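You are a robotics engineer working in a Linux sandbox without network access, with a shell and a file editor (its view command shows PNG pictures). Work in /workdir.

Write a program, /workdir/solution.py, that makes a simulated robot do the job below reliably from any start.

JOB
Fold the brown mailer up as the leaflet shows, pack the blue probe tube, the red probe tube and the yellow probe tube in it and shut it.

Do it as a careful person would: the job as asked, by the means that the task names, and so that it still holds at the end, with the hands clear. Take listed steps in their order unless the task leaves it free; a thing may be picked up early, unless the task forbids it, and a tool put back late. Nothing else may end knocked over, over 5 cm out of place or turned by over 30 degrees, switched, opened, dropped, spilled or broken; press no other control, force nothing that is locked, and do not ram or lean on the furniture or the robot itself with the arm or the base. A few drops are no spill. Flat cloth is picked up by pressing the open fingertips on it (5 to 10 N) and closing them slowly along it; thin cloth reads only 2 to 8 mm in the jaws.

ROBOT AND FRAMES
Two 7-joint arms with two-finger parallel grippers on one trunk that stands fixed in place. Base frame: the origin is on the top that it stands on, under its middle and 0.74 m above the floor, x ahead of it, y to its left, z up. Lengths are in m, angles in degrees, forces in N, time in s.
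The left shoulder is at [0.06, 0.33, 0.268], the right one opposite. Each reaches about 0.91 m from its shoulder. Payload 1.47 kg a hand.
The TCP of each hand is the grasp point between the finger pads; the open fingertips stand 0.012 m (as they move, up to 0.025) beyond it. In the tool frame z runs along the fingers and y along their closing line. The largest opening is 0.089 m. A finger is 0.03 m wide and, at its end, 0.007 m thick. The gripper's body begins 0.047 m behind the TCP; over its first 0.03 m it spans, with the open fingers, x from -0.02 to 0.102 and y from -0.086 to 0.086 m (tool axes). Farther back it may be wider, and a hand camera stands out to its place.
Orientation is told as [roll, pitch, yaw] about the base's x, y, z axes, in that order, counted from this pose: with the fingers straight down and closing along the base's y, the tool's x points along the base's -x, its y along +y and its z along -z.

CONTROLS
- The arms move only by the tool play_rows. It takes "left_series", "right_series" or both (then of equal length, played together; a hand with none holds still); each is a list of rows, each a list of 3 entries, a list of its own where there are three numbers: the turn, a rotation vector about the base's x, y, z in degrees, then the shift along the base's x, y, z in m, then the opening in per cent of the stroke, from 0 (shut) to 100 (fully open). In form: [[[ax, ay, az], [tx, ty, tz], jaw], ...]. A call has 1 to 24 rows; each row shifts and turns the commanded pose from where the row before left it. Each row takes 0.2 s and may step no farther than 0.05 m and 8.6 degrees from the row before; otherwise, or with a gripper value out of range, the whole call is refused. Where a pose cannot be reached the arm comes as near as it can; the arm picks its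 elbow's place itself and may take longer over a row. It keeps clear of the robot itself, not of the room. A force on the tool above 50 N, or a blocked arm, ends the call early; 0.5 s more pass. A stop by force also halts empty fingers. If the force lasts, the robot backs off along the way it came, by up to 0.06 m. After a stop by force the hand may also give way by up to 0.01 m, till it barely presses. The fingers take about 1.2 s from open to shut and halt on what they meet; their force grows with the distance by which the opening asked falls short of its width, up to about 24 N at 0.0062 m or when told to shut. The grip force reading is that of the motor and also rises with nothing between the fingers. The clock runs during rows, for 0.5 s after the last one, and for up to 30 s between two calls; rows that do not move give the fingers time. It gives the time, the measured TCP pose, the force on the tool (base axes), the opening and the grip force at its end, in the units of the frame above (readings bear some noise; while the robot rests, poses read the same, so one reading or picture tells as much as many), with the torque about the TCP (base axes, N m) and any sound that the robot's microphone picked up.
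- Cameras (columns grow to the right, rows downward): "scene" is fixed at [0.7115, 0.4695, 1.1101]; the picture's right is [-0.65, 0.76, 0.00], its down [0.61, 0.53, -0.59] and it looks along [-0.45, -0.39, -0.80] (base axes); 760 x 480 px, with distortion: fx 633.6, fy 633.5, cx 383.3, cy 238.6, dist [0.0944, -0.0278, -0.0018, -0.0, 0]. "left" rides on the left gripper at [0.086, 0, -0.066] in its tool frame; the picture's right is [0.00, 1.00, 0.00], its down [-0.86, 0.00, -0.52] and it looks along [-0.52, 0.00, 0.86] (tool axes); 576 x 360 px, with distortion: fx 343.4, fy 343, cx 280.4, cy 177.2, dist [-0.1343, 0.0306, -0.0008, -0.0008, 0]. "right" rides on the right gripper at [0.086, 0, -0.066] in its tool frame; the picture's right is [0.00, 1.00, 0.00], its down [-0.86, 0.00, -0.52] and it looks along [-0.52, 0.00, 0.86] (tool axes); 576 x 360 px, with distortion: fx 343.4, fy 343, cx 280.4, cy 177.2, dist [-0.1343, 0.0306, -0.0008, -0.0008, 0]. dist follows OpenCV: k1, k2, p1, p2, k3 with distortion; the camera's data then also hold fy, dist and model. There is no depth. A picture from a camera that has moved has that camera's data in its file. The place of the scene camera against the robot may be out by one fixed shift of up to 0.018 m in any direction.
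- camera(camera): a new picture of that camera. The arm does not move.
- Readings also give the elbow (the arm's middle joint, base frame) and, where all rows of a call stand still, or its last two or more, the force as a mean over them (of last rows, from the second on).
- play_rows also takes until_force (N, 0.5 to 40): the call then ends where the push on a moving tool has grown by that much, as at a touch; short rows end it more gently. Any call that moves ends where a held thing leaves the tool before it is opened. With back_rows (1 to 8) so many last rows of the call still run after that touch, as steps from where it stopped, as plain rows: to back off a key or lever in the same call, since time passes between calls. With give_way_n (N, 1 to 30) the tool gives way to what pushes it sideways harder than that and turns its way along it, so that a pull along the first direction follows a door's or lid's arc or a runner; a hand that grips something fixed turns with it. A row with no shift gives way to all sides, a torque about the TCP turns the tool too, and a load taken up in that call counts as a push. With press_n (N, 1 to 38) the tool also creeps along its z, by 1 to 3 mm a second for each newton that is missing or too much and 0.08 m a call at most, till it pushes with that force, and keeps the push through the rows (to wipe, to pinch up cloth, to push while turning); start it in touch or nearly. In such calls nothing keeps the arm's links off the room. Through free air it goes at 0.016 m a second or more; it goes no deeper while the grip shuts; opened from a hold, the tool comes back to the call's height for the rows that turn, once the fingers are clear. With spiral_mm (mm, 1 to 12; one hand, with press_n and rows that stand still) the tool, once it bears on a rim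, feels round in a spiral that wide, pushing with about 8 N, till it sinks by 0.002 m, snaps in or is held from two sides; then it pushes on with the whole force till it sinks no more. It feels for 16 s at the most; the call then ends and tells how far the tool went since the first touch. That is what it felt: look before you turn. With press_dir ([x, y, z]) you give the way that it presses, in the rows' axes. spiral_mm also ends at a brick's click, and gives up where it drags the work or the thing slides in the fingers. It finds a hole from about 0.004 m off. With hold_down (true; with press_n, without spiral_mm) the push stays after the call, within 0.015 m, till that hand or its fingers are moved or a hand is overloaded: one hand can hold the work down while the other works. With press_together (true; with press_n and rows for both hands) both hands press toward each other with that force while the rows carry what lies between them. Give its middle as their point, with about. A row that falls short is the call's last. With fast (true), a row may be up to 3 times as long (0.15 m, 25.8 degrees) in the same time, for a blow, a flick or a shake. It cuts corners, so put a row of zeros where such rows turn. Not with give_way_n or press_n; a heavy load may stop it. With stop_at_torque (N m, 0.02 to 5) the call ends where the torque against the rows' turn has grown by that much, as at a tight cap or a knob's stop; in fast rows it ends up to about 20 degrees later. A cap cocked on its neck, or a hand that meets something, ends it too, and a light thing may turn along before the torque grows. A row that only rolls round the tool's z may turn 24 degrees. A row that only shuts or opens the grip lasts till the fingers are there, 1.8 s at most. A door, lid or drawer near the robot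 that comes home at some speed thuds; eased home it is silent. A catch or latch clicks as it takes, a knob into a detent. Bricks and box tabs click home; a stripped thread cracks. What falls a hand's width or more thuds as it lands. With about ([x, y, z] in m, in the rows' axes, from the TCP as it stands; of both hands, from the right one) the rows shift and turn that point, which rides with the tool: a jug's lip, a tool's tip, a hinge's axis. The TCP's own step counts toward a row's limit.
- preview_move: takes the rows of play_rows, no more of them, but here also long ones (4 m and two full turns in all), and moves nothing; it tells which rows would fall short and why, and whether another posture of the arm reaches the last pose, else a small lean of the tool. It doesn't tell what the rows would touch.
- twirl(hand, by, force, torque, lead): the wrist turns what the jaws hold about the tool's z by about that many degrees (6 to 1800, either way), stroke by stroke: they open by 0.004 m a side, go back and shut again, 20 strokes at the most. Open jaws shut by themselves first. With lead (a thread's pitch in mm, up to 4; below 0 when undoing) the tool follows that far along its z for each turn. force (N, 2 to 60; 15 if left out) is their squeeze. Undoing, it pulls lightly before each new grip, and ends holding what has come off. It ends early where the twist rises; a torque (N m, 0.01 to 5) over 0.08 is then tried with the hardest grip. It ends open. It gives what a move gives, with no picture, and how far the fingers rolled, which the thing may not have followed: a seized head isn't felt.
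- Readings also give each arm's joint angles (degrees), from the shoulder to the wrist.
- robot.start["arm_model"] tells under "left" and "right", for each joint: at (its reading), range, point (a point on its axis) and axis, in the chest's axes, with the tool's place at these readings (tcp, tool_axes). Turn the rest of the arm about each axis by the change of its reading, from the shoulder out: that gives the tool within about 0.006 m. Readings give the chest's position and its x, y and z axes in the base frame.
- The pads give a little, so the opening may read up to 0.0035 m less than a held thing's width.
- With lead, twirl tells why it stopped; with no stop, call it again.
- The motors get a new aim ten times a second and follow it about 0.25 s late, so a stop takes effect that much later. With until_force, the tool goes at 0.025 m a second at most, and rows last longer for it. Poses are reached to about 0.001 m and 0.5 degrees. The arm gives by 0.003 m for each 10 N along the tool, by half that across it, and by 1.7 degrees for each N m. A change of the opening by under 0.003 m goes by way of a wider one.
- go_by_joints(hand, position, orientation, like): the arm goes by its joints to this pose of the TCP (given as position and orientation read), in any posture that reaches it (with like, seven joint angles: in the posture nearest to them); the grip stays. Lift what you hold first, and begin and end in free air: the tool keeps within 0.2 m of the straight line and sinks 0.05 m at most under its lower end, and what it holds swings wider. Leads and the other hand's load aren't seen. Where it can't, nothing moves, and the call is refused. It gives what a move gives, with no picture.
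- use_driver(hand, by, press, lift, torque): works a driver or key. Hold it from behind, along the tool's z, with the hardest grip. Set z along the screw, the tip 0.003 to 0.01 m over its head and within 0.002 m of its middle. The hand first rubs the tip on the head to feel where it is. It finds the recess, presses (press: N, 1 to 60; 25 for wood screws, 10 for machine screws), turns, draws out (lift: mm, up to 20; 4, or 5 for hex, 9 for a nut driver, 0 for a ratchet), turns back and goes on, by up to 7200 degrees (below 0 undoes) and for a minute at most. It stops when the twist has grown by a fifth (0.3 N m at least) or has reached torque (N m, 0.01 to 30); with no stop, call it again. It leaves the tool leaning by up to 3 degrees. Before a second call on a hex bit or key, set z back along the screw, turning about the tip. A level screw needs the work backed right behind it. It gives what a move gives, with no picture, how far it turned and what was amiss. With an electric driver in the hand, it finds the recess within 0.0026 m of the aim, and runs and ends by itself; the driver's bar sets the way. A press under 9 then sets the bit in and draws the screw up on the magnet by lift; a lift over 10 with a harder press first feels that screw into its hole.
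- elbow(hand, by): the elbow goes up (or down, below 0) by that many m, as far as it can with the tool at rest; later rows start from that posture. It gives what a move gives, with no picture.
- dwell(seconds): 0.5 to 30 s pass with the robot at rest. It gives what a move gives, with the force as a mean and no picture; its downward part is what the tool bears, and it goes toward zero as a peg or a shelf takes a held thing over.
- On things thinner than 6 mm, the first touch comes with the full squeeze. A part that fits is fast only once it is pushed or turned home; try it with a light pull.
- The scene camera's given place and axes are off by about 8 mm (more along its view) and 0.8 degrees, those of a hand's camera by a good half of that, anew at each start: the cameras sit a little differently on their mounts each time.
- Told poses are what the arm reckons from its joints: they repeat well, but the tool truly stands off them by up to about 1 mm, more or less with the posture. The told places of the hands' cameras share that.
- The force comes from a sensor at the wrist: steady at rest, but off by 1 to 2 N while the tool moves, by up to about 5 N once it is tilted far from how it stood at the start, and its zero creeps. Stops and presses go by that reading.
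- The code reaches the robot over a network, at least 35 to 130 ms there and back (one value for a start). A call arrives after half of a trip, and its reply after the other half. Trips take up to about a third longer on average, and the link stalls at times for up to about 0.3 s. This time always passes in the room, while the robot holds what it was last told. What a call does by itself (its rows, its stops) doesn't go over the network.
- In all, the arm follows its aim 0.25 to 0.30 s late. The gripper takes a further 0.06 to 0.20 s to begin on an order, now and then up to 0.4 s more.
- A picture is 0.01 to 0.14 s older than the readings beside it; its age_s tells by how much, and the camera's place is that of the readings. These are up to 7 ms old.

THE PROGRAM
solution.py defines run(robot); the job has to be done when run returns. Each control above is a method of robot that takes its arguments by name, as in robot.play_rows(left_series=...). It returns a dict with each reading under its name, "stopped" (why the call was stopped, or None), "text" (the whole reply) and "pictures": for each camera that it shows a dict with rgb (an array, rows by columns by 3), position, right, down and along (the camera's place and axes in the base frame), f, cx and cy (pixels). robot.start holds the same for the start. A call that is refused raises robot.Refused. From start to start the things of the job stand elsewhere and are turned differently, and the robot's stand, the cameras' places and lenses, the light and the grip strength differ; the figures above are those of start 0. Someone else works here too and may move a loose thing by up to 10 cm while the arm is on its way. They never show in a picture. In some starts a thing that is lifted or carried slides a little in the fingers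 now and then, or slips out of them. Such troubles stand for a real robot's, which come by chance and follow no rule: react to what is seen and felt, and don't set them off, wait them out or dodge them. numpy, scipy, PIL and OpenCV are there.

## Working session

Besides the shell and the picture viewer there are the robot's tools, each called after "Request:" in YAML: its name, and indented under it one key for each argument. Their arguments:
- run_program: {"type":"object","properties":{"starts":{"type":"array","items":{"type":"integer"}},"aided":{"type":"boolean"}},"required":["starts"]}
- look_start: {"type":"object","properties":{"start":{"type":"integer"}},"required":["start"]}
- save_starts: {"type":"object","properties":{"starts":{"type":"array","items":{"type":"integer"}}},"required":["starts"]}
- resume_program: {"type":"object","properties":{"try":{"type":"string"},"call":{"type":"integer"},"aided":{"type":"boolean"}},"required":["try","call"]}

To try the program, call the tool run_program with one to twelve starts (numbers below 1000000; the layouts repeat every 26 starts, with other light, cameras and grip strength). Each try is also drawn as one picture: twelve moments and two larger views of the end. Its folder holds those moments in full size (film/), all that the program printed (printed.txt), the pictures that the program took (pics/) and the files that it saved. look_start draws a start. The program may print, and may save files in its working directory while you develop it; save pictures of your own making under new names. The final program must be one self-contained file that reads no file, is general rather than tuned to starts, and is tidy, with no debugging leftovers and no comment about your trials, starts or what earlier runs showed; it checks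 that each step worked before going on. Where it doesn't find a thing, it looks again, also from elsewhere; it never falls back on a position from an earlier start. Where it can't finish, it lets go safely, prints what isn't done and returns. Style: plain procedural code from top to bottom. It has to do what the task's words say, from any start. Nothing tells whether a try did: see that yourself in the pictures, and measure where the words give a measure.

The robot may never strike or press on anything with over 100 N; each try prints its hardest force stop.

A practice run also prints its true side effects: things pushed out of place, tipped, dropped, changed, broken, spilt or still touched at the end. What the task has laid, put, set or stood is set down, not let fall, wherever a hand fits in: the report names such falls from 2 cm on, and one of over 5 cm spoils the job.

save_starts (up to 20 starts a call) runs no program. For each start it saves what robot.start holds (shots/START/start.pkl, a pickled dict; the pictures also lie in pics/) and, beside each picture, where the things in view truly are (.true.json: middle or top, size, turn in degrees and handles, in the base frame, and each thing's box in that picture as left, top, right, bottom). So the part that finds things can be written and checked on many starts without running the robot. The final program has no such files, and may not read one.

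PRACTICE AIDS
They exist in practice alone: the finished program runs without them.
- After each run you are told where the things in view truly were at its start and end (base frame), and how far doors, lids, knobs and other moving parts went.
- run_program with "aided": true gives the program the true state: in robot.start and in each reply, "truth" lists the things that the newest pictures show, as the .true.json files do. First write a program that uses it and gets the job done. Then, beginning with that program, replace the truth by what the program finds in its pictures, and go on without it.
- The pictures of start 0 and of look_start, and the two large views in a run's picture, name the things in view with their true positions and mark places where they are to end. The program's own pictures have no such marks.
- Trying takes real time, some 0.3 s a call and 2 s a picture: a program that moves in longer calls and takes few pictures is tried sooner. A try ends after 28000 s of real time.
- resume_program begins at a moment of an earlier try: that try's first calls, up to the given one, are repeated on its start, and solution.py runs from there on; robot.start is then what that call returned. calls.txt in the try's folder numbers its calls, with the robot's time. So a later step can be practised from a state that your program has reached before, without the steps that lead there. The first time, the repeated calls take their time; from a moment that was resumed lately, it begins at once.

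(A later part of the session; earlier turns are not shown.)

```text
truly, parts that move: brown mailer front wall turns from 90 (shut) to 0 (open) degrees: 0 at the start, 0 to 139.8 on the way, 89 at the end; brown mailer right front ear turns from 90 (shut) to 0 (open) degrees: -0 at the start, -10.3 to 163.3 on the way, 89.5 at the end; brown mailer right outer wall turns from 90 (shut) to 0 (open) degrees: -0 at the start, -0.2 to 90.4 on the way, 89.5 at the end; brown mailer left front ear turns from 90 (shut) to 0 (open) degrees: -0 at the start, -10.3 to 141.6 on the way, 89.4 at the end; brown mailer right wall top turns from 90 (shut) to 0 (open) degrees: -0 at the start, -0 to 94.3 on the way, 93.7 at the end; brown mailer right inner wall turns from 90 (shut) to 0 (open) degrees: 0 at the start, 0 to 110.1 on the way, 85.6 at the end; brown mailer left inner wall turns from 90 (shut) to 0 (open) degrees: 0 at the start, 0 to 110.6 on the way, 91.3 at the end; brown mailer back wall turns from 90 (shut) to 0 (open) degrees: -0 at the start, -0 to 142.3 on the way, 91.3 at the end
While packing the tubes: the right hand came down on something beside the tube.
The mailer is folded, packed and shut.

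start 115: the program ran to its end; ended at 657 s after 324 calls; force stops 0; side effects: none; picture: runs/061_start115/film.png
truly, at the start (base frame, m): brown mailer middle [0.188, 0.224, 0.002], turned 100.0 degrees; blue probe tube middle [0.164, -0.038, 0.009], turned 166.0 degrees; brown mailer inside top [0.184, 0.223, 0.003], turned 100.0 degrees; red probe tube middle [0.144, -0.133, 0.009], turned 169.0 degrees; yellow probe tube middle [0.135, -0.239, 0.009], turned 169.0 degrees; brown mailer front wall middle [0.265, 0.237, 0.002], turned to 0.0 degrees (shut 90.0, open 0.0); brown mailer left front ear middle [0.287, 0.102, 0.002], turned to -0.0 degrees (shut 90.0, open 0.0); brown mailer right front ear middle [0.24, 0.372, 0.002], turned to -0.0 degrees (shut 90.0, open 0.0); brown mailer left inner wall middle [0.224, 0.013, 0.002], turned to 0.0 degrees (shut 90.0, open 0.0); brown mailer left wall top middle [0.219, 0.044, 0.002], turned to -0.0 degrees (shut 90.0, open 0.0); brown mailer left outer wall middle [0.213, 0.077, 0.002], turned to -0.0 degrees (shut 90.0, open 0.0); brown mailer right outer wall middle [0.162, 0.37, 0.002], turned to -0.0 degrees (shut 90.0, open 0.0); brown mailer right wall top middle [0.157, 0.403, 0.002], turned to -0.0 degrees (shut 90.0, open 0.0); brown mailer back wall middle [0.11, 0.21, 0.002], turned to -0.0 degrees (shut 90.0, open 0.0); brown mailer right inner wall middle [0.151, 0.434, 0.002], turned to 0.0 degrees (shut 90.0, open 0.0)
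truly, at the end (base frame, m): brown mailer middle [0.286, 0.047, 0.002], turned 90.0 degrees; brown mailer left wall top middle [0.287, -0.069, 0.061], turned to 85.9 degrees (shut 90.0, open 0.0); brown mailer left front ear middle [0.315, -0.069, 0.03], turned to 89.4 degrees (shut 90.0, open 0.0); brown mailer left outer wall middle [0.287, -0.073, 0.031], turned to 89.5 degrees (shut 90.0, open 0.0); brown mailer left lid wing middle [0.285, -0.061, 0.037], turned to 91.2 degrees (shut 90.0, open 0.0); brown mailer left inner wall middle [0.287, -0.065, 0.032], turned to 93.4 degrees (shut 90.0, open 0.0); brown mailer lid middle [0.286, 0.047, 0.058], turned to 91.2 degrees (shut 90.0, open 0.0); brown mailer front wall middle [0.335, 0.047, 0.031], turned to 89.0 degrees (shut 90.0, open 0.0); brown mailer right wall top middle [0.285, 0.163, 0.06], turned to 93.3 degrees (shut 90.0, open 0.0); brown mailer tuck flap middle [0.332, 0.047, 0.03], turned to 88.3 degrees (shut 90.0, open 0.0); brown mailer right outer wall middle [0.285, 0.167, 0.031], turned to 89.5 degrees (shut 90.0, open 0.0); brown mailer right inner wall middle [0.285, 0.159, 0.031], turned to 86.0 degrees (shut 90.0, open 0.0); brown mailer back wall middle [0.238, 0.047, 0.031], turned to 91.3 degrees (shut 90.0, open 0.0)
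truly, parts that move: brown mailer front wall turns from 90 (shut) to 0 (open) degrees: 0 at the start, 0 to 139.6 on the way, 89 at the end; brown mailer left front ear turns from 90 (shut) to 0 (open) degrees: -0 at the start, -9.9 to 138.5 on the way, 89.4 at the end; brown mailer right front ear turns from 90 (shut) to 0 (open) degrees: -0 at the start, -9.9 to 158.1 on the way, 89.4 at the end; brown mailer left inner wall turns from 90 (shut) to 0 (open) degrees: 0 at the start, 0 to 110.2 on the way, 93.4 at the end; brown mailer left wall top turns from 90 (shut) to 0 (open) degrees: -0 at the start, -0 to 87.1 on the way, 85.9 at the end; brown mailer left outer wall turns from 90 (shut) to 0 (open) degrees: -0 at the start, -0 to 90.5 on the way, 89.5 at the end; brown mailer right outer wall turns from 90 (shut) to 0 (open) degrees: -0 at the start, -0.2 to 90.4 on the way, 89.5 at the end; brown mailer right wall top turns from 90 (shut) to 0 (open) degrees: -0 at the start, -0 to 94.4 on the way, 93.3 at the end
The mailer is folded, packed and shut.

start 117: the program ran to its end; ended at 673 s after 320 calls; force stops 0; side effects: none; picture: runs/061_start117/film.png
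truly, at the start (base frame, m): brown mailer middle [0.213, 0.135, 0.002], turned 61.0 degrees; blue probe tube middle [0.176, -0.109, 0.009], turned -178.0 degrees; brown mailer inside top [0.209, 0.137, 0.003], turned 61.0 degrees; red probe tube middle [0.184, -0.163, 0.009], turned -177.0 degrees; yellow probe tube middle [0.188, -0.251, 0.009], turned 178.0 degrees; brown mailer right front ear middle [0.347, 0.217, 0.002], turned to -0.0 degrees (shut 90.0, open 0.0); brown mailer front wall middle [0.281, 0.097, 0.002], turned to 0.0 degrees (shut 90.0, open 0.0); brown mailer right outer wall middle [0.285, 0.265, 0.002], turned to -0.0 degrees (shut 90.0, open 0.0); brown mailer right wall top middle [0.301, 0.294, 0.002], turned to -0.0 degrees (shut 90.0, open 0.0); brown mailer right inner wall middle [0.317, 0.322, 0.002], turned to 0.0 degrees (shut 90.0, open 0.0); brown mailer right back ear middle [0.212, 0.292, 0.002], turned to 0.0 degrees (shut 90.0, open 0.0); brown mailer back wall middle [0.144, 0.173, 0.002], turned to -0.0 degrees (shut 90.0, open 0.0); brown mailer left front ear middle [0.213, -0.023, 0.002], turned to -0.0 degrees (shut 90.0, open 0.0); brown mailer left outer wall middle [0.14, 0.005, 0.002], turned to -0.0 degrees (shut 90.0, open 0.0); brown mailer right lid wing middle [0.14, 0.323, 0.002], turned to 0.0 degrees (shut 90.0, open 0.0); brown mailer lid middle [0.077, 0.211, 0.002], turned to -0.0 degrees (shut 90.0, open 0.0)
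truly, at the end (base frame, m): brown mailer middle [0.289, 0.045, 0.002], turned 89.0 degrees; brown mailer left wall top middle [0.288, -0.071, 0.061], turned to 86.4 degrees (shut 90.0, open 0.0); brown mailer left front ear middle [0.316, -0.071, 0.03], turned to 89.4 degrees (shut 90.0, open 0.0); brown mailer left outer wall middle [0.288, -0.074, 0.031], turned to 89.5 degrees (shut 90.0, open 0.0); brown mailer left lid wing middle [0.287, -0.062, 0.037], turned to 92.0 degrees (shut 90.0, open 0.0); brown mailer left inner wall middle [0.288, -0.067, 0.032], turned to 92.9 degrees (shut 90.0, open 0.0); brown mailer lid middle [0.289, 0.045, 0.058], turned to 91.2 degrees (shut 90.0, open 0.0); brown mailer front wall middle [0.339, 0.045, 0.031], turned to 89.0 degrees (shut 90.0, open 0.0); brown mailer right wall top middle [0.291, 0.162, 0.06], turned to 93.3 degrees (shut 90.0, open 0.0); brown mailer tuck flap middle [0.336, 0.045, 0.03], turned to 88.4 degrees (shut 90.0, open 0.0); brown mailer right outer wall middle [0.291, 0.165, 0.031], turned to 89.5 degrees (shut 90.0, open 0.0); brown mailer right inner wall middle [0.291, 0.158, 0.031], turned to 86.0 degrees (shut 90.0, open 0.0); brown mailer back wall middle [0.241, 0.046, 0.031], turned to 91.3 degrees (shut 90.0, open 0.0)
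truly, parts that move: brown mailer right front ear turns from 90 (shut) to 0 (open) degrees: -0 at the start, -9.5 to 157.4 on the way, 89.4 at the end; brown mailer front wall turns from 90 (shut) to 0 (open) degrees: 0 at the start, 0 to 139.4 on the way, 89 at the end; brown mailer right outer wall turns from 90 (shut) to 0 (open) degrees: -0 at the start, -0.2 to 90.4 on the way, 89.5 at the end; brown mailer right wall top turns from 90 (shut) to 0 (open) degrees: -0 at the start, -0 to 94.4 on the way, 93.3 at the end; brown mailer right inner wall turns from 90 (shut) to 0 (open) degrees: 0 at the start, 0 to 110.7 on the way, 86 at the end; brown mailer right back ear turns from 90 (shut) to 0 (open) degrees: 0 at the start, -13.2 to 152.3 on the way, 89.4 at the end; brown mailer back wall turns from 90 (shut) to 0 (open) degrees: -0 at the start, -0 to 142.3 on the way, 91.3 at the end; brown mailer left front ear turns from 90 (shut) to 0 (open) degrees: -0 at the start, -9.5 to 140.6 on the way, 89.4 at the end
The mailer is folded, packed and shut.

start 119: the program ran to its end; ended at 902 s after 413 calls; force stops 1, the hardest at 64 N; side effects: none; picture: runs/061_start119/film.png
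truly, at the start (base frame, m): brown mailer middle [0.219, 0.167, 0.002], turned 57.0 degrees; blue probe tube middle [0.234, -0.066, 0.009], turned -147.0 degrees; brown mailer inside top [0.216, 0.169, 0.003], turned 57.0 degrees; red probe tube middle [0.175, -0.166, 0.009], turned -179.0 degrees; yellow probe tube middle [0.206, -0.229, 0.009], turned -174.0 degrees; brown mailer right front ear middle [0.358, 0.239, 0.002], turned to -0.0 degrees (shut 90.0, open 0.0); brown mailer front wall middle [0.284, 0.124, 0.002], turned to 0.0 degrees (shut 90.0, open 0.0); brown mailer right outer wall middle [0.3, 0.291, 0.002], turned to -0.0 degrees (shut 90.0, open 0.0); brown mailer right wall top middle [0.318, 0.319, 0.002], turned to -0.0 degrees (shut 90.0, open 0.0); brown mailer right inner wall middle [0.336, 0.346, 0.002], turned to 0.0 degrees (shut 90.0, open 0.0); brown mailer right back ear middle [0.229, 0.324, 0.002], turned to 0.0 degrees (shut 90.0, open 0.0); brown mailer back wall middle [0.153, 0.21, 0.002], turned to -0.0 degrees (shut 90.0, open 0.0); brown mailer left front ear middle [0.208, 0.01, 0.002], turned to -0.0 degrees (shut 90.0, open 0.0); brown mailer left outer wall middle [0.137, 0.042, 0.002], turned to -0.0 degrees (shut 90.0, open 0.0); brown mailer right lid wing middle [0.16, 0.36, 0.002], turned to 0.0 degrees (shut 90.0, open 0.0); brown mailer lid middle [0.089, 0.252, 0.002], turned to -0.0 degrees (shut 90.0, open 0.0)
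truly, at the end (base frame, m): brown mailer middle [0.255, 0.17, 0.002], turned 1.0 degrees; blue probe tube middle [0.241, -0.072, 0.009], turned -147.0 degrees; brown mailer inside top [0.255, 0.174, 0.003], turned 1.0 degrees; red probe tube middle [0.175, -0.166, 0.009], turned -179.0 degrees; yellow probe tube middle [0.206, -0.229, 0.009], turned -174.0 degrees; brown mailer right lid wing middle [0.384, 0.237, 0.107], turned to 3.8 degrees (shut 90.0, open 0.0); brown mailer right inner wall middle [0.388, 0.172, 0.065], turned to 72.2 degrees (shut 90.0, open 0.0); brown mailer tuck flap middle [0.255, 0.249, 0.179], turned to 0.5 degrees (shut 90.0, open 0.0); brown mailer right wall top middle [0.413, 0.172, 0.05], turned to 33.2 degrees (shut 90.0, open 0.0); brown mailer right back ear middle [0.373, 0.204, 0.033], turned to 83.4 degrees (shut 90.0, open 0.0); brown mailer right outer wall middle [0.394, 0.172, 0.024], turned to 49.5 degrees (shut 90.0, open 0.0); brown mailer right front ear middle [0.374, 0.139, 0.033], turned to 84.0 degrees (shut 90.0, open 0.0); brown mailer lid middle [0.255, 0.237, 0.106], turned to 0.6 degrees (shut 90.0, open 0.0); brown mailer back wall middle [0.255, 0.224, 0.031], turned to 80.1 degrees (shut 90.0, open 0.0); brown mailer front wall middle [0.256, 0.116, 0.03], turned to 80.2 degrees (shut 90.0, open 0.0); brown mailer left lid wing middle [0.125, 0.236, 0.106], turned to 0.0 degrees (shut 90.0, open 0.0)
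truly, parts that move: brown mailer right front ear turns from 90 (shut) to 0 (open) degrees: -0 at the start, -9.3 to 160.9 on the way, 84 at the end; brown mailer front wall turns from 90 (shut) to 0 (open) degrees: 0 at the start, 0 to 139.3 on the way, 80.2 at the end; brown mailer right outer wall turns from 90 (shut) to 0 (open) degrees: -0 at the start, -0.3 to 90.4 on the way, 49.5 at the end; brown mailer right wall top turns from 90 (shut) to 0 (open) degrees: -0 at the start, -0 to 84.4 on the way, 33.2 at the end; brown mailer right inner wall turns from 90 (shut) to 0 (open) degrees: 0 at the start, -0.1 to 120.7 on the way, 72.2 at the end; brown mailer right back ear turns from 90 (shut) to 0 (open) degrees: 0 at the start, -12.2 to 152.8 on the way, 83.4 at the end; brown mailer back wall turns from 90 (shut) to 0 (open) degrees: -0 at the start, -0.6 to 141.8 on the way, 80.1 at the end; brown mailer left front ear turns from 90 (shut) to 0 (open) degrees: -0 at the start, -9.3 to 0.1 on the way, -0.3 at the end
While folding the first side: the left hand stopped in row 17 (left hand): the force on the tool passed its limit at 64 N (the readings are from after the stop); the commanded pose is now the measured one.
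While folding the first side: the side wall does not stay locked.
While folding the first side: the side wall does not stay locked.
While folding the first side: the side wall does not stay locked.
While folding the first side: the side wall does not stay locked.
Not done: folding the first side; folding the second side; folding the first wing; folding the second wing; packing the tubes; shutting the lid

start 121: the program ran to its end; ended at 719 s after 342 calls; force stops 0; side effects: none; picture: runs/061_start121/film.png
truly, at the start (base frame, m): brown mailer middle [0.192, 0.214, 0.002], turned 78.0 degrees; blue probe tube middle [0.037, -0.095, 0.009], turned 177.0 degrees; brown mailer inside top [0.188, 0.215, 0.003], turned 78.0 degrees; red probe tube middle [0.095, -0.153, 0.009], turned 177.0 degrees; yellow probe tube middle [0.133, -0.226, 0.009], turned 171.0 degrees; brown mailer right front ear middle [0.296, 0.331, 0.002], turned to -0.0 degrees (shut 90.0, open 0.0); brown mailer front wall middle [0.268, 0.197, 0.002], turned to 0.0 degrees (shut 90.0, open 0.0); brown mailer right outer wall middle [0.224, 0.359, 0.002], turned to -0.0 degrees (shut 90.0, open 0.0); brown mailer left front ear middle [0.238, 0.063, 0.002], turned to -0.0 degrees (shut 90.0, open 0.0); brown mailer right back ear middle [0.146, 0.364, 0.002], turned to 0.0 degrees (shut 90.0, open 0.0); brown mailer back wall middle [0.115, 0.231, 0.002], turned to -0.0 degrees (shut 90.0, open 0.0); brown mailer left outer wall middle [0.16, 0.068, 0.002], turned to -0.0 degrees (shut 90.0, open 0.0); brown mailer left inner wall middle [0.146, 0.005, 0.002], turned to 0.0 degrees (shut 90.0, open 0.0); brown mailer left wall top middle [0.153, 0.036,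 0.002], turned to -0.0 degrees (shut 90.0, open 0.0); brown mailer left back ear middle [0.087, 0.096, 0.002], turned to 0.0 degrees (shut 90.0, open 0.0)
truly, at the end (base frame, m): brown mailer middle [0.239, 0.05, 0.002], turned 90.0 degrees; brown mailer left wall top middle [0.239, -0.066, 0.061], turned to 85.0 degrees (shut 90.0, open 0.0); brown mailer left front ear middle [0.267, -0.066, 0.03], turned to 89.4 degrees (shut 90.0, open 0.0); brown mailer left outer wall middle [0.239, -0.07, 0.031], turned to 89.5 degrees (shut 90.0, open 0.0); brown mailer left inner wall middle [0.239, -0.062, 0.032], turned to 94.3 degrees (shut 90.0, open 0.0); brown mailer left lid wing middle [0.238, -0.058, 0.037], turned to 90.6 degrees (shut 90.0, open 0.0); brown mailer front wall middle [0.288, 0.05, 0.031], turned to 89.0 degrees (shut 90.0, open 0.0); brown mailer tuck flap middle [0.285, 0.05, 0.03], turned to 88.2 degrees (shut 90.0, open 0.0); brown mailer lid middle [0.239, 0.05, 0.058], turned to 91.3 degrees (shut 90.0, open 0.0); brown mailer right outer wall middle [0.239, 0.169, 0.031], turned to 89.5 degrees (shut 90.0, open 0.0); brown mailer back wall middle [0.19, 0.05, 0.031], turned to 91.3 degrees (shut 90.0, open 0.0)
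truly, parts that move: brown mailer right front ear turns from 90 (shut) to 0 (open) degrees: -0 at the start, -9.9 to 159.2 on the way, 89.4 at the end; brown mailer front wall turns from 90 (shut) to 0 (open) degrees: 0 at the start, 0 to 139.6 on the way, 89 at the end; brown mailer right outer wall turns from 90 (shut) to 0 (open) degrees: -0 at the start, -0.3 to 90.4 on the way, 89.5 at the end; brown mailer left front ear turns from 90 (shut) to 0 (open) degrees: -0 at the start, -9.9 to 137.7 on the way, 89.4 at the end; brown mailer right back ear turns from 90 (shut) to 0 (open) degrees: 0 at the start, -11.9 to 149.3 on the way, 89.4 at the end; brown mailer back wall turns from 90 (shut) to 0 (open) degrees: -0 at the start, -0.2 to 141.7 on the way, 91.3 at the end; brown mailer left outer wall turns from 90 (shut) to 0 (open) degrees: -0 at the start, -0 to 90.5 on the way, 89.5 at the end; brown mailer left inner wall turns from 90 (shut) to 0 (open) degrees: 0 at the start, 0 to 109.9 on the way, 94.3 at the end
While shutting the lid: the left hand came down on the tuck flap.
The mailer is folded, packed and shut.

start 123: the program ran to its end; ended at 724 s after 362 calls; force stops 0; side effects: none; picture: runs/061_start123/film.png
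truly, at the start (base frame, m): brown mailer middle [0.235, 0.196, 0.002], turned 75.0 degrees; blue probe tube middle [0.184, -0.106, 0.009], turned -175.0 degrees; brown mailer inside top [0.231, 0.197, 0.003], turned 75.0 degrees; red probe tube middle [0.097, -0.161, 0.009], turned 178.0 degrees; yellow probe tube middle [0.056, -0.205, 0.009], turned 180.0 degrees; brown mailer front wall middle [0.311, 0.176, 0.002], turned to 0.0 degrees (shut 90.0, open 0.0); brown mailer left front ear middle [0.275, 0.044, 0.002], turned to -0.0 degrees (shut 90.0, open 0.0); brown mailer right front ear middle [0.345, 0.309, 0.002], turned to -0.0 degrees (shut 90.0, open 0.0); brown mailer right outer wall middle [0.273, 0.34, 0.002], turned to -0.0 degrees (shut 90.0, open 0.0); brown mailer back wall middle [0.159, 0.216, 0.002], turned to -0.0 degrees (shut 90.0, open 0.0); brown mailer left inner wall middle [0.18, -0.01, 0.002], turned to 0.0 degrees (shut 90.0, open 0.0); brown mailer right wall top middle [0.282, 0.372, 0.002], turned to -0.0 degrees (shut 90.0, open 0.0); brown mailer left outer wall middle [0.197, 0.052, 0.002], turned to -0.0 degrees (shut 90.0, open 0.0); brown mailer left wall top middle [0.189, 0.021, 0.002], turned to -0.0 degrees (shut 90.0, open 0.0); brown mailer right back ear middle [0.196, 0.349, 0.002], turned to 0.0 degrees (shut 90.0, open 0.0); brown mailer right inner wall middle [0.29, 0.403, 0.002], turned to 0.0 degrees (shut 90.0, open 0.0)
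truly, at the end (base frame, m): brown mailer left wall top middle [0.288, -0.07, 0.061], turned to 87.7 degrees (shut 90.0, open 0.0); brown mailer left front ear middle [0.316, -0.07, 0.03], turned to 89.4 degrees (shut 90.0, open 0.0); brown mailer left outer wall middle [0.288, -0.073, 0.031], turned to 89.5 degrees (shut 90.0, open 0.0); brown mailer left lid wing middle [0.286, -0.061, 0.037], turned to 91.9 degrees (shut 90.0, open 0.0); brown mailer left inner wall middle [0.288, -0.066, 0.032], turned to 91.6 degrees (shut 90.0, open 0.0); brown mailer lid middle [0.286, 0.046, 0.058], turned to 91.2 degrees (shut 90.0, open 0.0); brown mailer front wall middle [0.336, 0.047, 0.031], turned to 89.0 degrees (shut 90.0, open 0.0); brown mailer right wall top middle [0.286, 0.163, 0.06], turned to 93.2 degrees (shut 90.0, open 0.0); brown mailer tuck flap middle [0.333, 0.047, 0.03], turned to 88.4 degrees (shut 90.0, open 0.0); brown mailer right outer wall middle [0.286, 0.166, 0.031], turned to 89.5 degrees (shut 90.0, open 0.0); brown mailer right inner wall middle [0.286, 0.159, 0.031], turned to 86.1 degrees (shut 90.0, open 0.0); brown mailer back wall middle [0.238, 0.046, 0.031], turned to 91.3 degrees (shut 90.0, open 0.0)
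truly, parts that move: brown mailer front wall turns from 90 (shut) to 0 (open) degrees: 0 at the start, 0 to 140 on the way, 89 at the end; brown mailer left front ear turns from 90 (shut) to 0 (open) degrees: -0 at the start, -10.8 to 141.1 on the way, 89.4 at the end; brown mailer right front ear turns from 90 (shut) to 0 (open) degrees: -0 at the start, -10.8 to 159.7 on the way, 89.4 at the end; brown mailer right outer wall turns from 90 (shut) to 0 (open) degrees: -0 at the start, -0.2 to 90.4 on the way, 89.5 at the end; brown mailer back wall turns from 90 (shut) to 0 (open) degrees: -0 at the start, -0 to 142.4 on the way, 91.3 at the end; brown mailer left inner wall turns from 90 (shut) to 0 (open) degrees: 0 at the start, 0 to 109.6 on the way, 91.6 at the end; brown mailer right wall top turns from 90 (shut) to 0 (open) degrees: -0 at the start, -0 to 94.3 on the way, 93.2 at the end; brown mailer left outer wall turns from 90 (shut) to 0 (open) degrees: -0 at the start, -0 to 90.5 on the way, 89.5 at the end
While packing the tubes: the tube slipped out of the right hand.
While packing the tubes: no tube is between the right fingers.
The mailer is folded, packed and shut.

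start 124: the program ran to its end; ended at 707 s after 353 calls; force stops 0; side effects: none; picture: runs/061_start124/film.png
truly, at the start (base frame, m): brown mailer middle [0.166, 0.147, 0.002], turned 99.0 degrees; blue probe tube middle [0.14, -0.108, 0.009], turned 179.0 degrees; red probe tube middle [0.097, -0.17, 0.009], turned 178.0 degrees; yellow probe tube middle [0.141, -0.239, 0.009], turned 177.0 degrees; brown mailer left front ear middle [0.264, 0.024, 0.002], turned to -0.0 degrees (shut 90.0, open 0.0); brown mailer front wall middle [0.243, 0.16, 0.002], turned to 0.0 degrees (shut 90.0, open 0.0); brown mailer left outer wall middle [0.19, 0.0, 0.002], turned to -0.0 degrees (shut 90.0, open 0.0); brown mailer left wall top middle [0.195, -0.032, 0.002], turned to -0.0 degrees (shut 90.0, open 0.0); brown mailer left inner wall middle [0.2, -0.064, 0.002], turned to 0.0 degrees (shut 90.0, open 0.0); brown mailer right front ear middle [0.22, 0.295, 0.002], turned to -0.0 degrees (shut 90.0, open 0.0); brown mailer left back ear middle [0.112, -0.001, 0.002], turned to 0.0 degrees (shut 90.0, open 0.0); brown mailer back wall middle [0.088, 0.135, 0.002], turned to -0.0 degrees (shut 90.0, open 0.0); brown mailer right outer wall middle [0.142, 0.294, 0.002], turned to -0.0 degrees (shut 90.0, open 0.0)
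truly, at the end (base frame, m): brown mailer middle [0.237, 0.049, 0.002], turned 90.0 degrees; brown mailer left wall top middle [0.237, -0.067, 0.061], turned to 85.1 degrees (shut 90.0, open 0.0); brown mailer left front ear middle [0.265, -0.067, 0.03], turned to 89.4 degrees (shut 90.0, open 0.0); brown mailer left outer wall middle [0.237, -0.071, 0.031], turned to 89.5 degrees (shut 90.0, open 0.0); brown mailer left inner wall middle [0.237, -0.064, 0.032], turned to 94.2 degrees (shut 90.0, open 0.0); brown mailer left lid wing middle [0.235, -0.058, 0.037], turned to 93.1 degrees (shut 90.0, open 0.0); brown mailer front wall middle [0.287, 0.049, 0.031], turned to 89.0 degrees (shut 90.0, open 0.0); brown mailer tuck flap middle [0.284, 0.049, 0.03], turned to 88.3 degrees (shut 90.0, open 0.0); brown mailer lid middle [0.237, 0.049, 0.058], turned to 91.3 degrees (shut 90.0, open 0.0); brown mailer right wall top middle [0.237, 0.165, 0.06], turned to 93.2 degrees (shut 90.0, open 0.0); brown mailer right outer wall middle [0.237, 0.168, 0.031], turned to 89.5 degrees (shut 90.0, open 0.0); brown mailer right inner wall middle [0.237, 0.161, 0.031], turned to 86.1 degrees (shut 90.0, open 0.0); brown mailer back wall middle [0.189, 0.049, 0.031], turned to 91.3 degrees (shut 90.0, open 0.0)
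truly, parts that move: brown mailer left front ear turns from 90 (shut) to 0 (open) degrees: -0 at the start, -11.2 to 138.3 on the way, 89.4 at the end; brown mailer front wall turns from 90 (shut) to 0 (open) degrees: 0 at the start, 0 to 140.2 on the way, 89 at the end; brown mailer left outer wall turns from 90 (shut) to 0 (open) degrees: -0 at the start, -0 to 90.5 on the way, 89.5 at the end; brown mailer left wall top turns from 90 (shut) to 0 (open) degrees: -0 at the start, -0 to 86.6 on the way, 85.1 at the end; brown mailer left inner wall turns from 90 (shut) to 0 (open) degrees: 0 at the start, 0 to 110.8 on the way, 94.2 at the end; brown mailer right front ear turns from 90 (shut) to 0 (open) degrees: -0 at the start, -11.2 to 161.4 on the way, 89.6 at the end; brown mailer left back ear turns from 90 (shut) to 0 (open) degrees: 0 at the start, -12.5 to 156.9 on the way, 89.4 at the end; brown mailer back wall turns from 90 (shut) to 0 (open) degrees: -0 at the start, -0.4 to 142 on the way, 91.3 at the end
While packing the tubes: no tube is between the right fingers.
The mailer is folded, packed and shut.

start 125: the program ran to its end; ended at 668 s after 321 calls; force stops 0; side effects: none; picture: runs/061_start125/film.png
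truly, at the start (base frame, m): brown mailer middle [0.2, 0.184, 0.002], turned 74.0 degrees; blue probe tube middle [0.13, -0.103, 0.009], turned -176.0 degrees; brown mailer inside top [0.196, 0.185, 0.003], turned 74.0 degrees; red probe tube middle [0.035, -0.153, 0.009], turned -179.0 degrees; yellow probe tube middle [0.046, -0.198, 0.009], turned -180.0 degrees; brown mailer right front ear middle [0.312, 0.294, 0.002], turned to -0.0 degrees (shut 90.0, open 0.0); brown mailer front wall middle [0.275, 0.162, 0.002], turned to 0.0 degrees (shut 90.0, open 0.0); brown mailer right outer wall middle [0.241, 0.327, 0.002], turned to -0.0 degrees (shut 90.0, open 0.0); brown mailer left front ear middle [0.236, 0.03, 0.002], turned to -0.0 degrees (shut 90.0, open 0.0); brown mailer right back ear middle [0.164, 0.337, 0.002], turned to 0.0 degrees (shut 90.0, open 0.0); brown mailer back wall middle [0.124, 0.205, 0.002], turned to -0.0 degrees (shut 90.0, open 0.0); brown mailer left outer wall middle [0.159, 0.04, 0.002], turned to -0.0 degrees (shut 90.0, open 0.0); brown mailer left wall top middle [0.15, 0.009, 0.002], turned to -0.0 degrees (shut 90.0, open 0.0); brown mailer left inner wall middle [0.141, -0.022, 0.002], turned to 0.0 degrees (shut 90.0, open 0.0); brown mailer right lid wing middle [0.086, 0.351, 0.002], turned to 0.0 degrees (shut 90.0, open 0.0); brown mailer left back ear middle [0.088, 0.073, 0.002], turned to 0.0 degrees (shut 90.0, open 0.0)
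truly, at the end (base frame, m): brown mailer middle [0.236, 0.049, 0.002], turned 90.0 degrees; brown mailer left wall top middle [0.236, -0.067, 0.061], turned to 87.1 degrees (shut 90.0, open 0.0); brown mailer left front ear middle [0.265, -0.067, 0.03], turned to 89.4 degrees (shut 90.0, open 0.0); brown mailer left outer wall middle [0.236, -0.07, 0.031], turned to 89.5 degrees (shut 90.0, open 0.0); brown mailer left lid wing middle [0.235, -0.058, 0.037], turned to 91.9 degrees (shut 90.0, open 0.0); brown mailer left inner wall middle [0.236, -0.063, 0.032], turned to 92.1 degrees (shut 90.0, open 0.0); brown mailer front wall middle [0.286, 0.049, 0.031], turned to 88.3 degrees (shut 90.0, open 0.0); brown mailer tuck flap middle [0.283, 0.049, 0.03], turned to 88.4 degrees (shut 90.0, open 0.0); brown mailer lid middle [0.236, 0.049, 0.058], turned to 91.2 degrees (shut 90.0, open 0.0); brown mailer right wall top middle [0.236, 0.166, 0.06], turned to 93.8 degrees (shut 90.0, open 0.0); brown mailer right lid wing middle [0.235, 0.158, 0.037], turned to 88.9 degrees (shut 90.0, open 0.0); brown mailer right outer wall middle [0.236, 0.169, 0.031], turned to 89.6 degrees (shut 90.0, open 0.0); brown mailer right inner wall middle [0.236, 0.162, 0.031], turned to 85.5 degrees (shut 90.0, open 0.0); brown mailer back wall middle [0.188, 0.049, 0.031], turned to 91.3 degrees (shut 90.0, open 0.0)
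truly, parts that move: brown mailer right front ear turns from 90 (shut) to 0 (open) degrees: -0 at the start, -9.8 to 159.7 on the way, 89.6 at the end; brown mailer front wall turns from 90 (shut) to 0 (open) degrees: 0 at the start, 0 to 139.6 on the way, 88.3 at the end; brown mailer right outer wall turns from 90 (shut) to 0 (open) degrees: -0 at the start, -0.3 to 90.4 on the way, 89.6 at the end; brown mailer left front ear turns from 90 (shut) to 0 (open) degrees: -0 at the start, -9.8 to 139.2 on the way, 89.4 at the end; brown mailer right back ear turns from 90 (shut) to 0 (open) degrees: 0 at the start, -12.8 to 151.3 on the way, 89.4 at the end; brown mailer back wall turns from 90 (shut) to 0 (open) degrees: -0 at the start, -0.8 to 142.1 on the way, 91.3 at the end; brown mailer left outer wall turns from 90 (shut) to 0 (open) degrees: -0 at the start, -0.2 to 90.4 on the way, 89.5 at the end; brown mailer left wall top turns from 90 (shut) to 0 (open) degrees: -0 at the start, -0 to 88.6 on the way, 87.1 at the end
The mailer is folded, packed and shut.

start 126: the program ran to its end; ended at 648 s after 322 calls; force stops 0; side effects: none; picture: runs/061_start126/film.png
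truly, at the start (base frame, m): brown mailer middle [0.162, 0.161, 0.002], turned 91.0 degrees; blue probe tube middle [0.216, -0.107, 0.009], turned -172.0 degrees; brown mailer inside top [0.158, 0.161, 0.003], turned 91.0 degrees; red probe tube middle [0.19, -0.158, 0.009], turned 178.0 degrees; yellow probe tube middle [0.161, -0.257, 0.009], turned 180.0 degrees; brown mailer front wall middle [0.241, 0.162, 0.002], turned to 0.0 degrees (shut 90.0, open 0.0); brown mailer left front ear middle [0.241, 0.025, 0.002], turned to -0.0 degrees (shut 90.0, open 0.0); brown mailer right front ear middle [0.238, 0.299, 0.002], turned to -0.0 degrees (shut 90.0, open 0.0); brown mailer left inner wall middle [0.165, -0.053, 0.002], turned to 0.0 degrees (shut 90.0, open 0.0); brown mailer left wall top middle [0.164, -0.021, 0.002], turned to -0.0 degrees (shut 90.0, open 0.0); brown mailer left outer wall middle [0.164, 0.012, 0.002], turned to -0.0 degrees (shut 90.0, open 0.0); brown mailer right outer wall middle [0.161, 0.31, 0.002], turned to -0.0 degrees (shut 90.0, open 0.0); brown mailer right wall top middle [0.16, 0.343, 0.002], turned to -0.0 degrees (shut 90.0, open 0.0)
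truly, at the end (base frame, m): brown mailer middle [0.289, 0.046, 0.002], turned 90.0 degrees; brown mailer left wall top middle [0.289, -0.07, 0.061], turned to 86.7 degrees (shut 90.0, open 0.0); brown mailer left front ear middle [0.317, -0.07, 0.03], turned to 89.4 degrees (shut 90.0, open 0.0); brown mailer left outer wall middle [0.289, -0.073, 0.031], turned to 89.5 degrees (shut 90.0, open 0.0); brown mailer left lid wing middle [0.288, -0.062, 0.037], turned to 90.6 degrees (shut 90.0, open 0.0); brown mailer left inner wall middle [0.289, -0.066, 0.032], turned to 92.6 degrees (shut 90.0, open 0.0); brown mailer lid middle [0.289, 0.046, 0.058], turned to 91.3 degrees (shut 90.0, open 0.0); brown mailer right wall top middle [0.29, 0.162, 0.06], turned to 93.4 degrees (shut 90.0, open 0.0); brown mailer front wall middle [0.339, 0.046, 0.031], turned to 89.0 degrees (shut 90.0, open 0.0); brown mailer tuck flap middle [0.336, 0.046, 0.03], turned to 88.2 degrees (shut 90.0, open 0.0); brown mailer right outer wall middle [0.29, 0.166, 0.031], turned to 89.6 degrees (shut 90.0, open 0.0); brown mailer right inner wall middle [0.29, 0.158, 0.031], turned to 85.9 degrees (shut 90.0, open 0.0); brown mailer back wall middle [0.241, 0.046, 0.031], turned to 91.3 degrees (shut 90.0, open 0.0)
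truly, parts that move: brown mailer front wall turns from 90 (shut) to 0 (open) degrees: 0 at the start, 0 to 139.5 on the way, 89 at the end; brown mailer left front ear turns from 90 (shut) to 0 (open) degrees: -0 at the start, -9.6 to 140.5 on the way, 89.4 at the end; brown mailer right front ear turns from 90 (shut) to 0 (open) degrees: -0 at the start, -9.6 to 164.1 on the way, 89.7 at the end; brown mailer left inner wall turns from 90 (shut) to 0 (open) degrees: 0 at the start, 0 to 109.6 on the way, 92.6 at the end; brown mailer left wall top turns from 90 (shut) to 0 (open) degrees: -0 at the start, -0 to 88.6 on the way, 86.7 at the end; brown mailer left outer wall turns from 90 (shut) to 0 (open) degrees: -0 at the start, -0 to 90.5 on the way, 89.5 at the end; brown mailer right outer wall turns from 90 (shut) to 0 (open) degrees: -0 at the start, -0.3 to 90.4 on the way, 89.6 at the end; brown mailer right wall top turns from 90 (shut) to 0 (open) degrees: -0 at the start, -0 to 94.6 on the way, 93.4 at the end
The mailer is folded, packed and shut.

start 128: the program ran to its end; ended at 702 s after 335 calls; force stops 0; side effects: none; picture: runs/061_start128/film.png
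truly, at the start (base frame, m): brown mailer middle [0.181, 0.149, 0.002], turned 100.0 degrees; blue probe tube middle [0.19, -0.108, 0.009], turned 179.0 degrees; brown mailer inside top [0.177, 0.148, 0.003], turned 100.0 degrees; red probe tube middle [0.138, -0.168, 0.009], turned 177.0 degrees; yellow probe tube middle [0.113, -0.221, 0.009], turned -179.0 degrees; brown mailer front wall middle [0.258, 0.163, 0.002], turned to 0.0 degrees (shut 90.0, open 0.0); brown mailer left inner wall middle [0.22, -0.062, 0.002], turned to 0.0 degrees (shut 90.0, open 0.0); brown mailer left wall top middle [0.214, -0.03, 0.002], turned to -0.0 degrees (shut 90.0, open 0.0); brown mailer left front ear middle [0.282, 0.027, 0.002], turned to -0.0 degrees (shut 90.0, open 0.0); brown mailer right front ear middle [0.232, 0.297, 0.002], turned to -0.0 degrees (shut 90.0, open 0.0); brown mailer left outer wall middle [0.208, 0.002, 0.002], turned to -0.0 degrees (shut 90.0, open 0.0); brown mailer right outer wall middle [0.155, 0.295, 0.002], turned to -0.0 degrees (shut 90.0, open 0.0); brown mailer left back ear middle [0.13, 0.0, 0.002], turned to 0.0 degrees (shut 90.0, open 0.0); brown mailer right wall top middle [0.149, 0.327, 0.002], turned to -0.0 degrees (shut 90.0, open 0.0); brown mailer right inner wall middle [0.143, 0.359, 0.002], turned to 0.0 degrees (shut 90.0, open 0.0); brown mailer back wall middle [0.104, 0.134, 0.002], turned to -0.0 degrees (shut 90.0, open 0.0)
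truly, at the end (base frame, m): brown mailer middle [0.285, 0.047, 0.002], turned 90.0 degrees; brown mailer left wall top middle [0.286, -0.069, 0.061], turned to 88.1 degrees (shut 90.0, open 0.0); brown mailer left front ear middle [0.314, -0.069, 0.03], turned to 89.4 degrees (shut 90.0, open 0.0); brown mailer left outer wall middle [0.286, -0.073, 0.031], turned to 89.5 degrees (shut 90.0, open 0.0); brown mailer left lid wing middle [0.284, -0.061, 0.037], turned to 91.2 degrees (shut 90.0, open 0.0); brown mailer left inner wall middle [0.286, -0.066, 0.032], turned to 91.2 degrees (shut 90.0, open 0.0); brown mailer lid middle [0.285, 0.047, 0.058], turned to 91.3 degrees (shut 90.0, open 0.0); brown mailer right wall top middle [0.285, 0.163, 0.06], turned to 93.9 degrees (shut 90.0, open 0.0); brown mailer front wall middle [0.335, 0.047, 0.031], turned to 88.8 degrees (shut 90.0, open 0.0); brown mailer tuck flap middle [0.332, 0.047, 0.03], turned to 88.3 degrees (shut 90.0, open 0.0); brown mailer right outer wall middle [0.285, 0.166, 0.031], turned to 89.5 degrees (shut 90.0, open 0.0); brown mailer right inner wall middle [0.285, 0.159, 0.031], turned to 85.4 degrees (shut 90.0, open 0.0); brown mailer back wall middle [0.237, 0.047, 0.031], turned to 91.3 degrees (shut 90.0, open 0.0)
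truly, parts that move: brown mailer front wall turns from 90 (shut) to 0 (open) degrees: 0 at the start, 0 to 139.8 on the way, 88.8 at the end; brown mailer left inner wall turns from 90 (shut) to 0 (open) degrees: 0 at the start, 0 to 109.3 on the way, 91.2 at the end; brown mailer left wall top turns from 90 (shut) to 0 (open) degrees: -0 at the start, -0 to 89.3 on the way, 88.1 at the end; brown mailer left front ear turns from 90 (shut) to 0 (open) degrees: -0 at the start, -10.4 to 141.8 on the way, 89.4 at the end; brown mailer right front ear turns from 90 (shut) to 0 (open) degrees: -0 at the start, -10.4 to 155.4 on the way, 89.4 at the end; brown mailer left outer wall turns from 90 (shut) to 0 (open) degrees: -0 at the start, -0 to 90.5 on the way, 89.5 at the end; brown mailer right outer wall turns from 90 (shut) to 0 (open) degrees: -0 at the start, -0.2 to 90.5 on the way, 89.5 at the end; brown mailer left back ear turns from 90 (shut) to 0 (open) degrees: 0 at the start, -13.2 to 147.8 on the way, 89.4 at the end
The mailer is folded, packed and shut.
```

```bash
cd /workdir; ls; ls runs | tail -20; ls runs/061_start119; cat runs/061_start119/printed.txt; wc -l solution.py; cmp solution.py runs/061_start104/solution.py && echo same
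```

```text
__pycache__
b.sh
dev
fin.sh
last.sh
mk.sh
pics
runs
shots
solution.py
src
src_055
start0
v
x.sh
y.sh
056_start80
056_start81
056_start91
056_start94
057_start73
058_start73
059_start73
060_start73
061_start104
061_start106
061_start111
061_start115
061_start117
061_start119
061_start121
061_start123
061_start124
061_start125
061_start126
061_start128
calls.txt
film
film.png
pics
printed.txt
solution.py
While folding the first side: the left hand stopped in row 17 (left hand): the force on the tool passed its limit at 64 N (the readings are from after the stop); the commanded pose is now the measured one.
While folding the first side: the side wall does not stay locked.
While folding the first side: the side wall does not stay locked.
While folding the first side: the side wall does not stay locked.
While folding the first side: the side wall does not stay locked.
Not done: folding the first side; folding the second side; folding the first wing; folding the second wing; packing the tubes; shutting the lid
1393 solution.py
same
```

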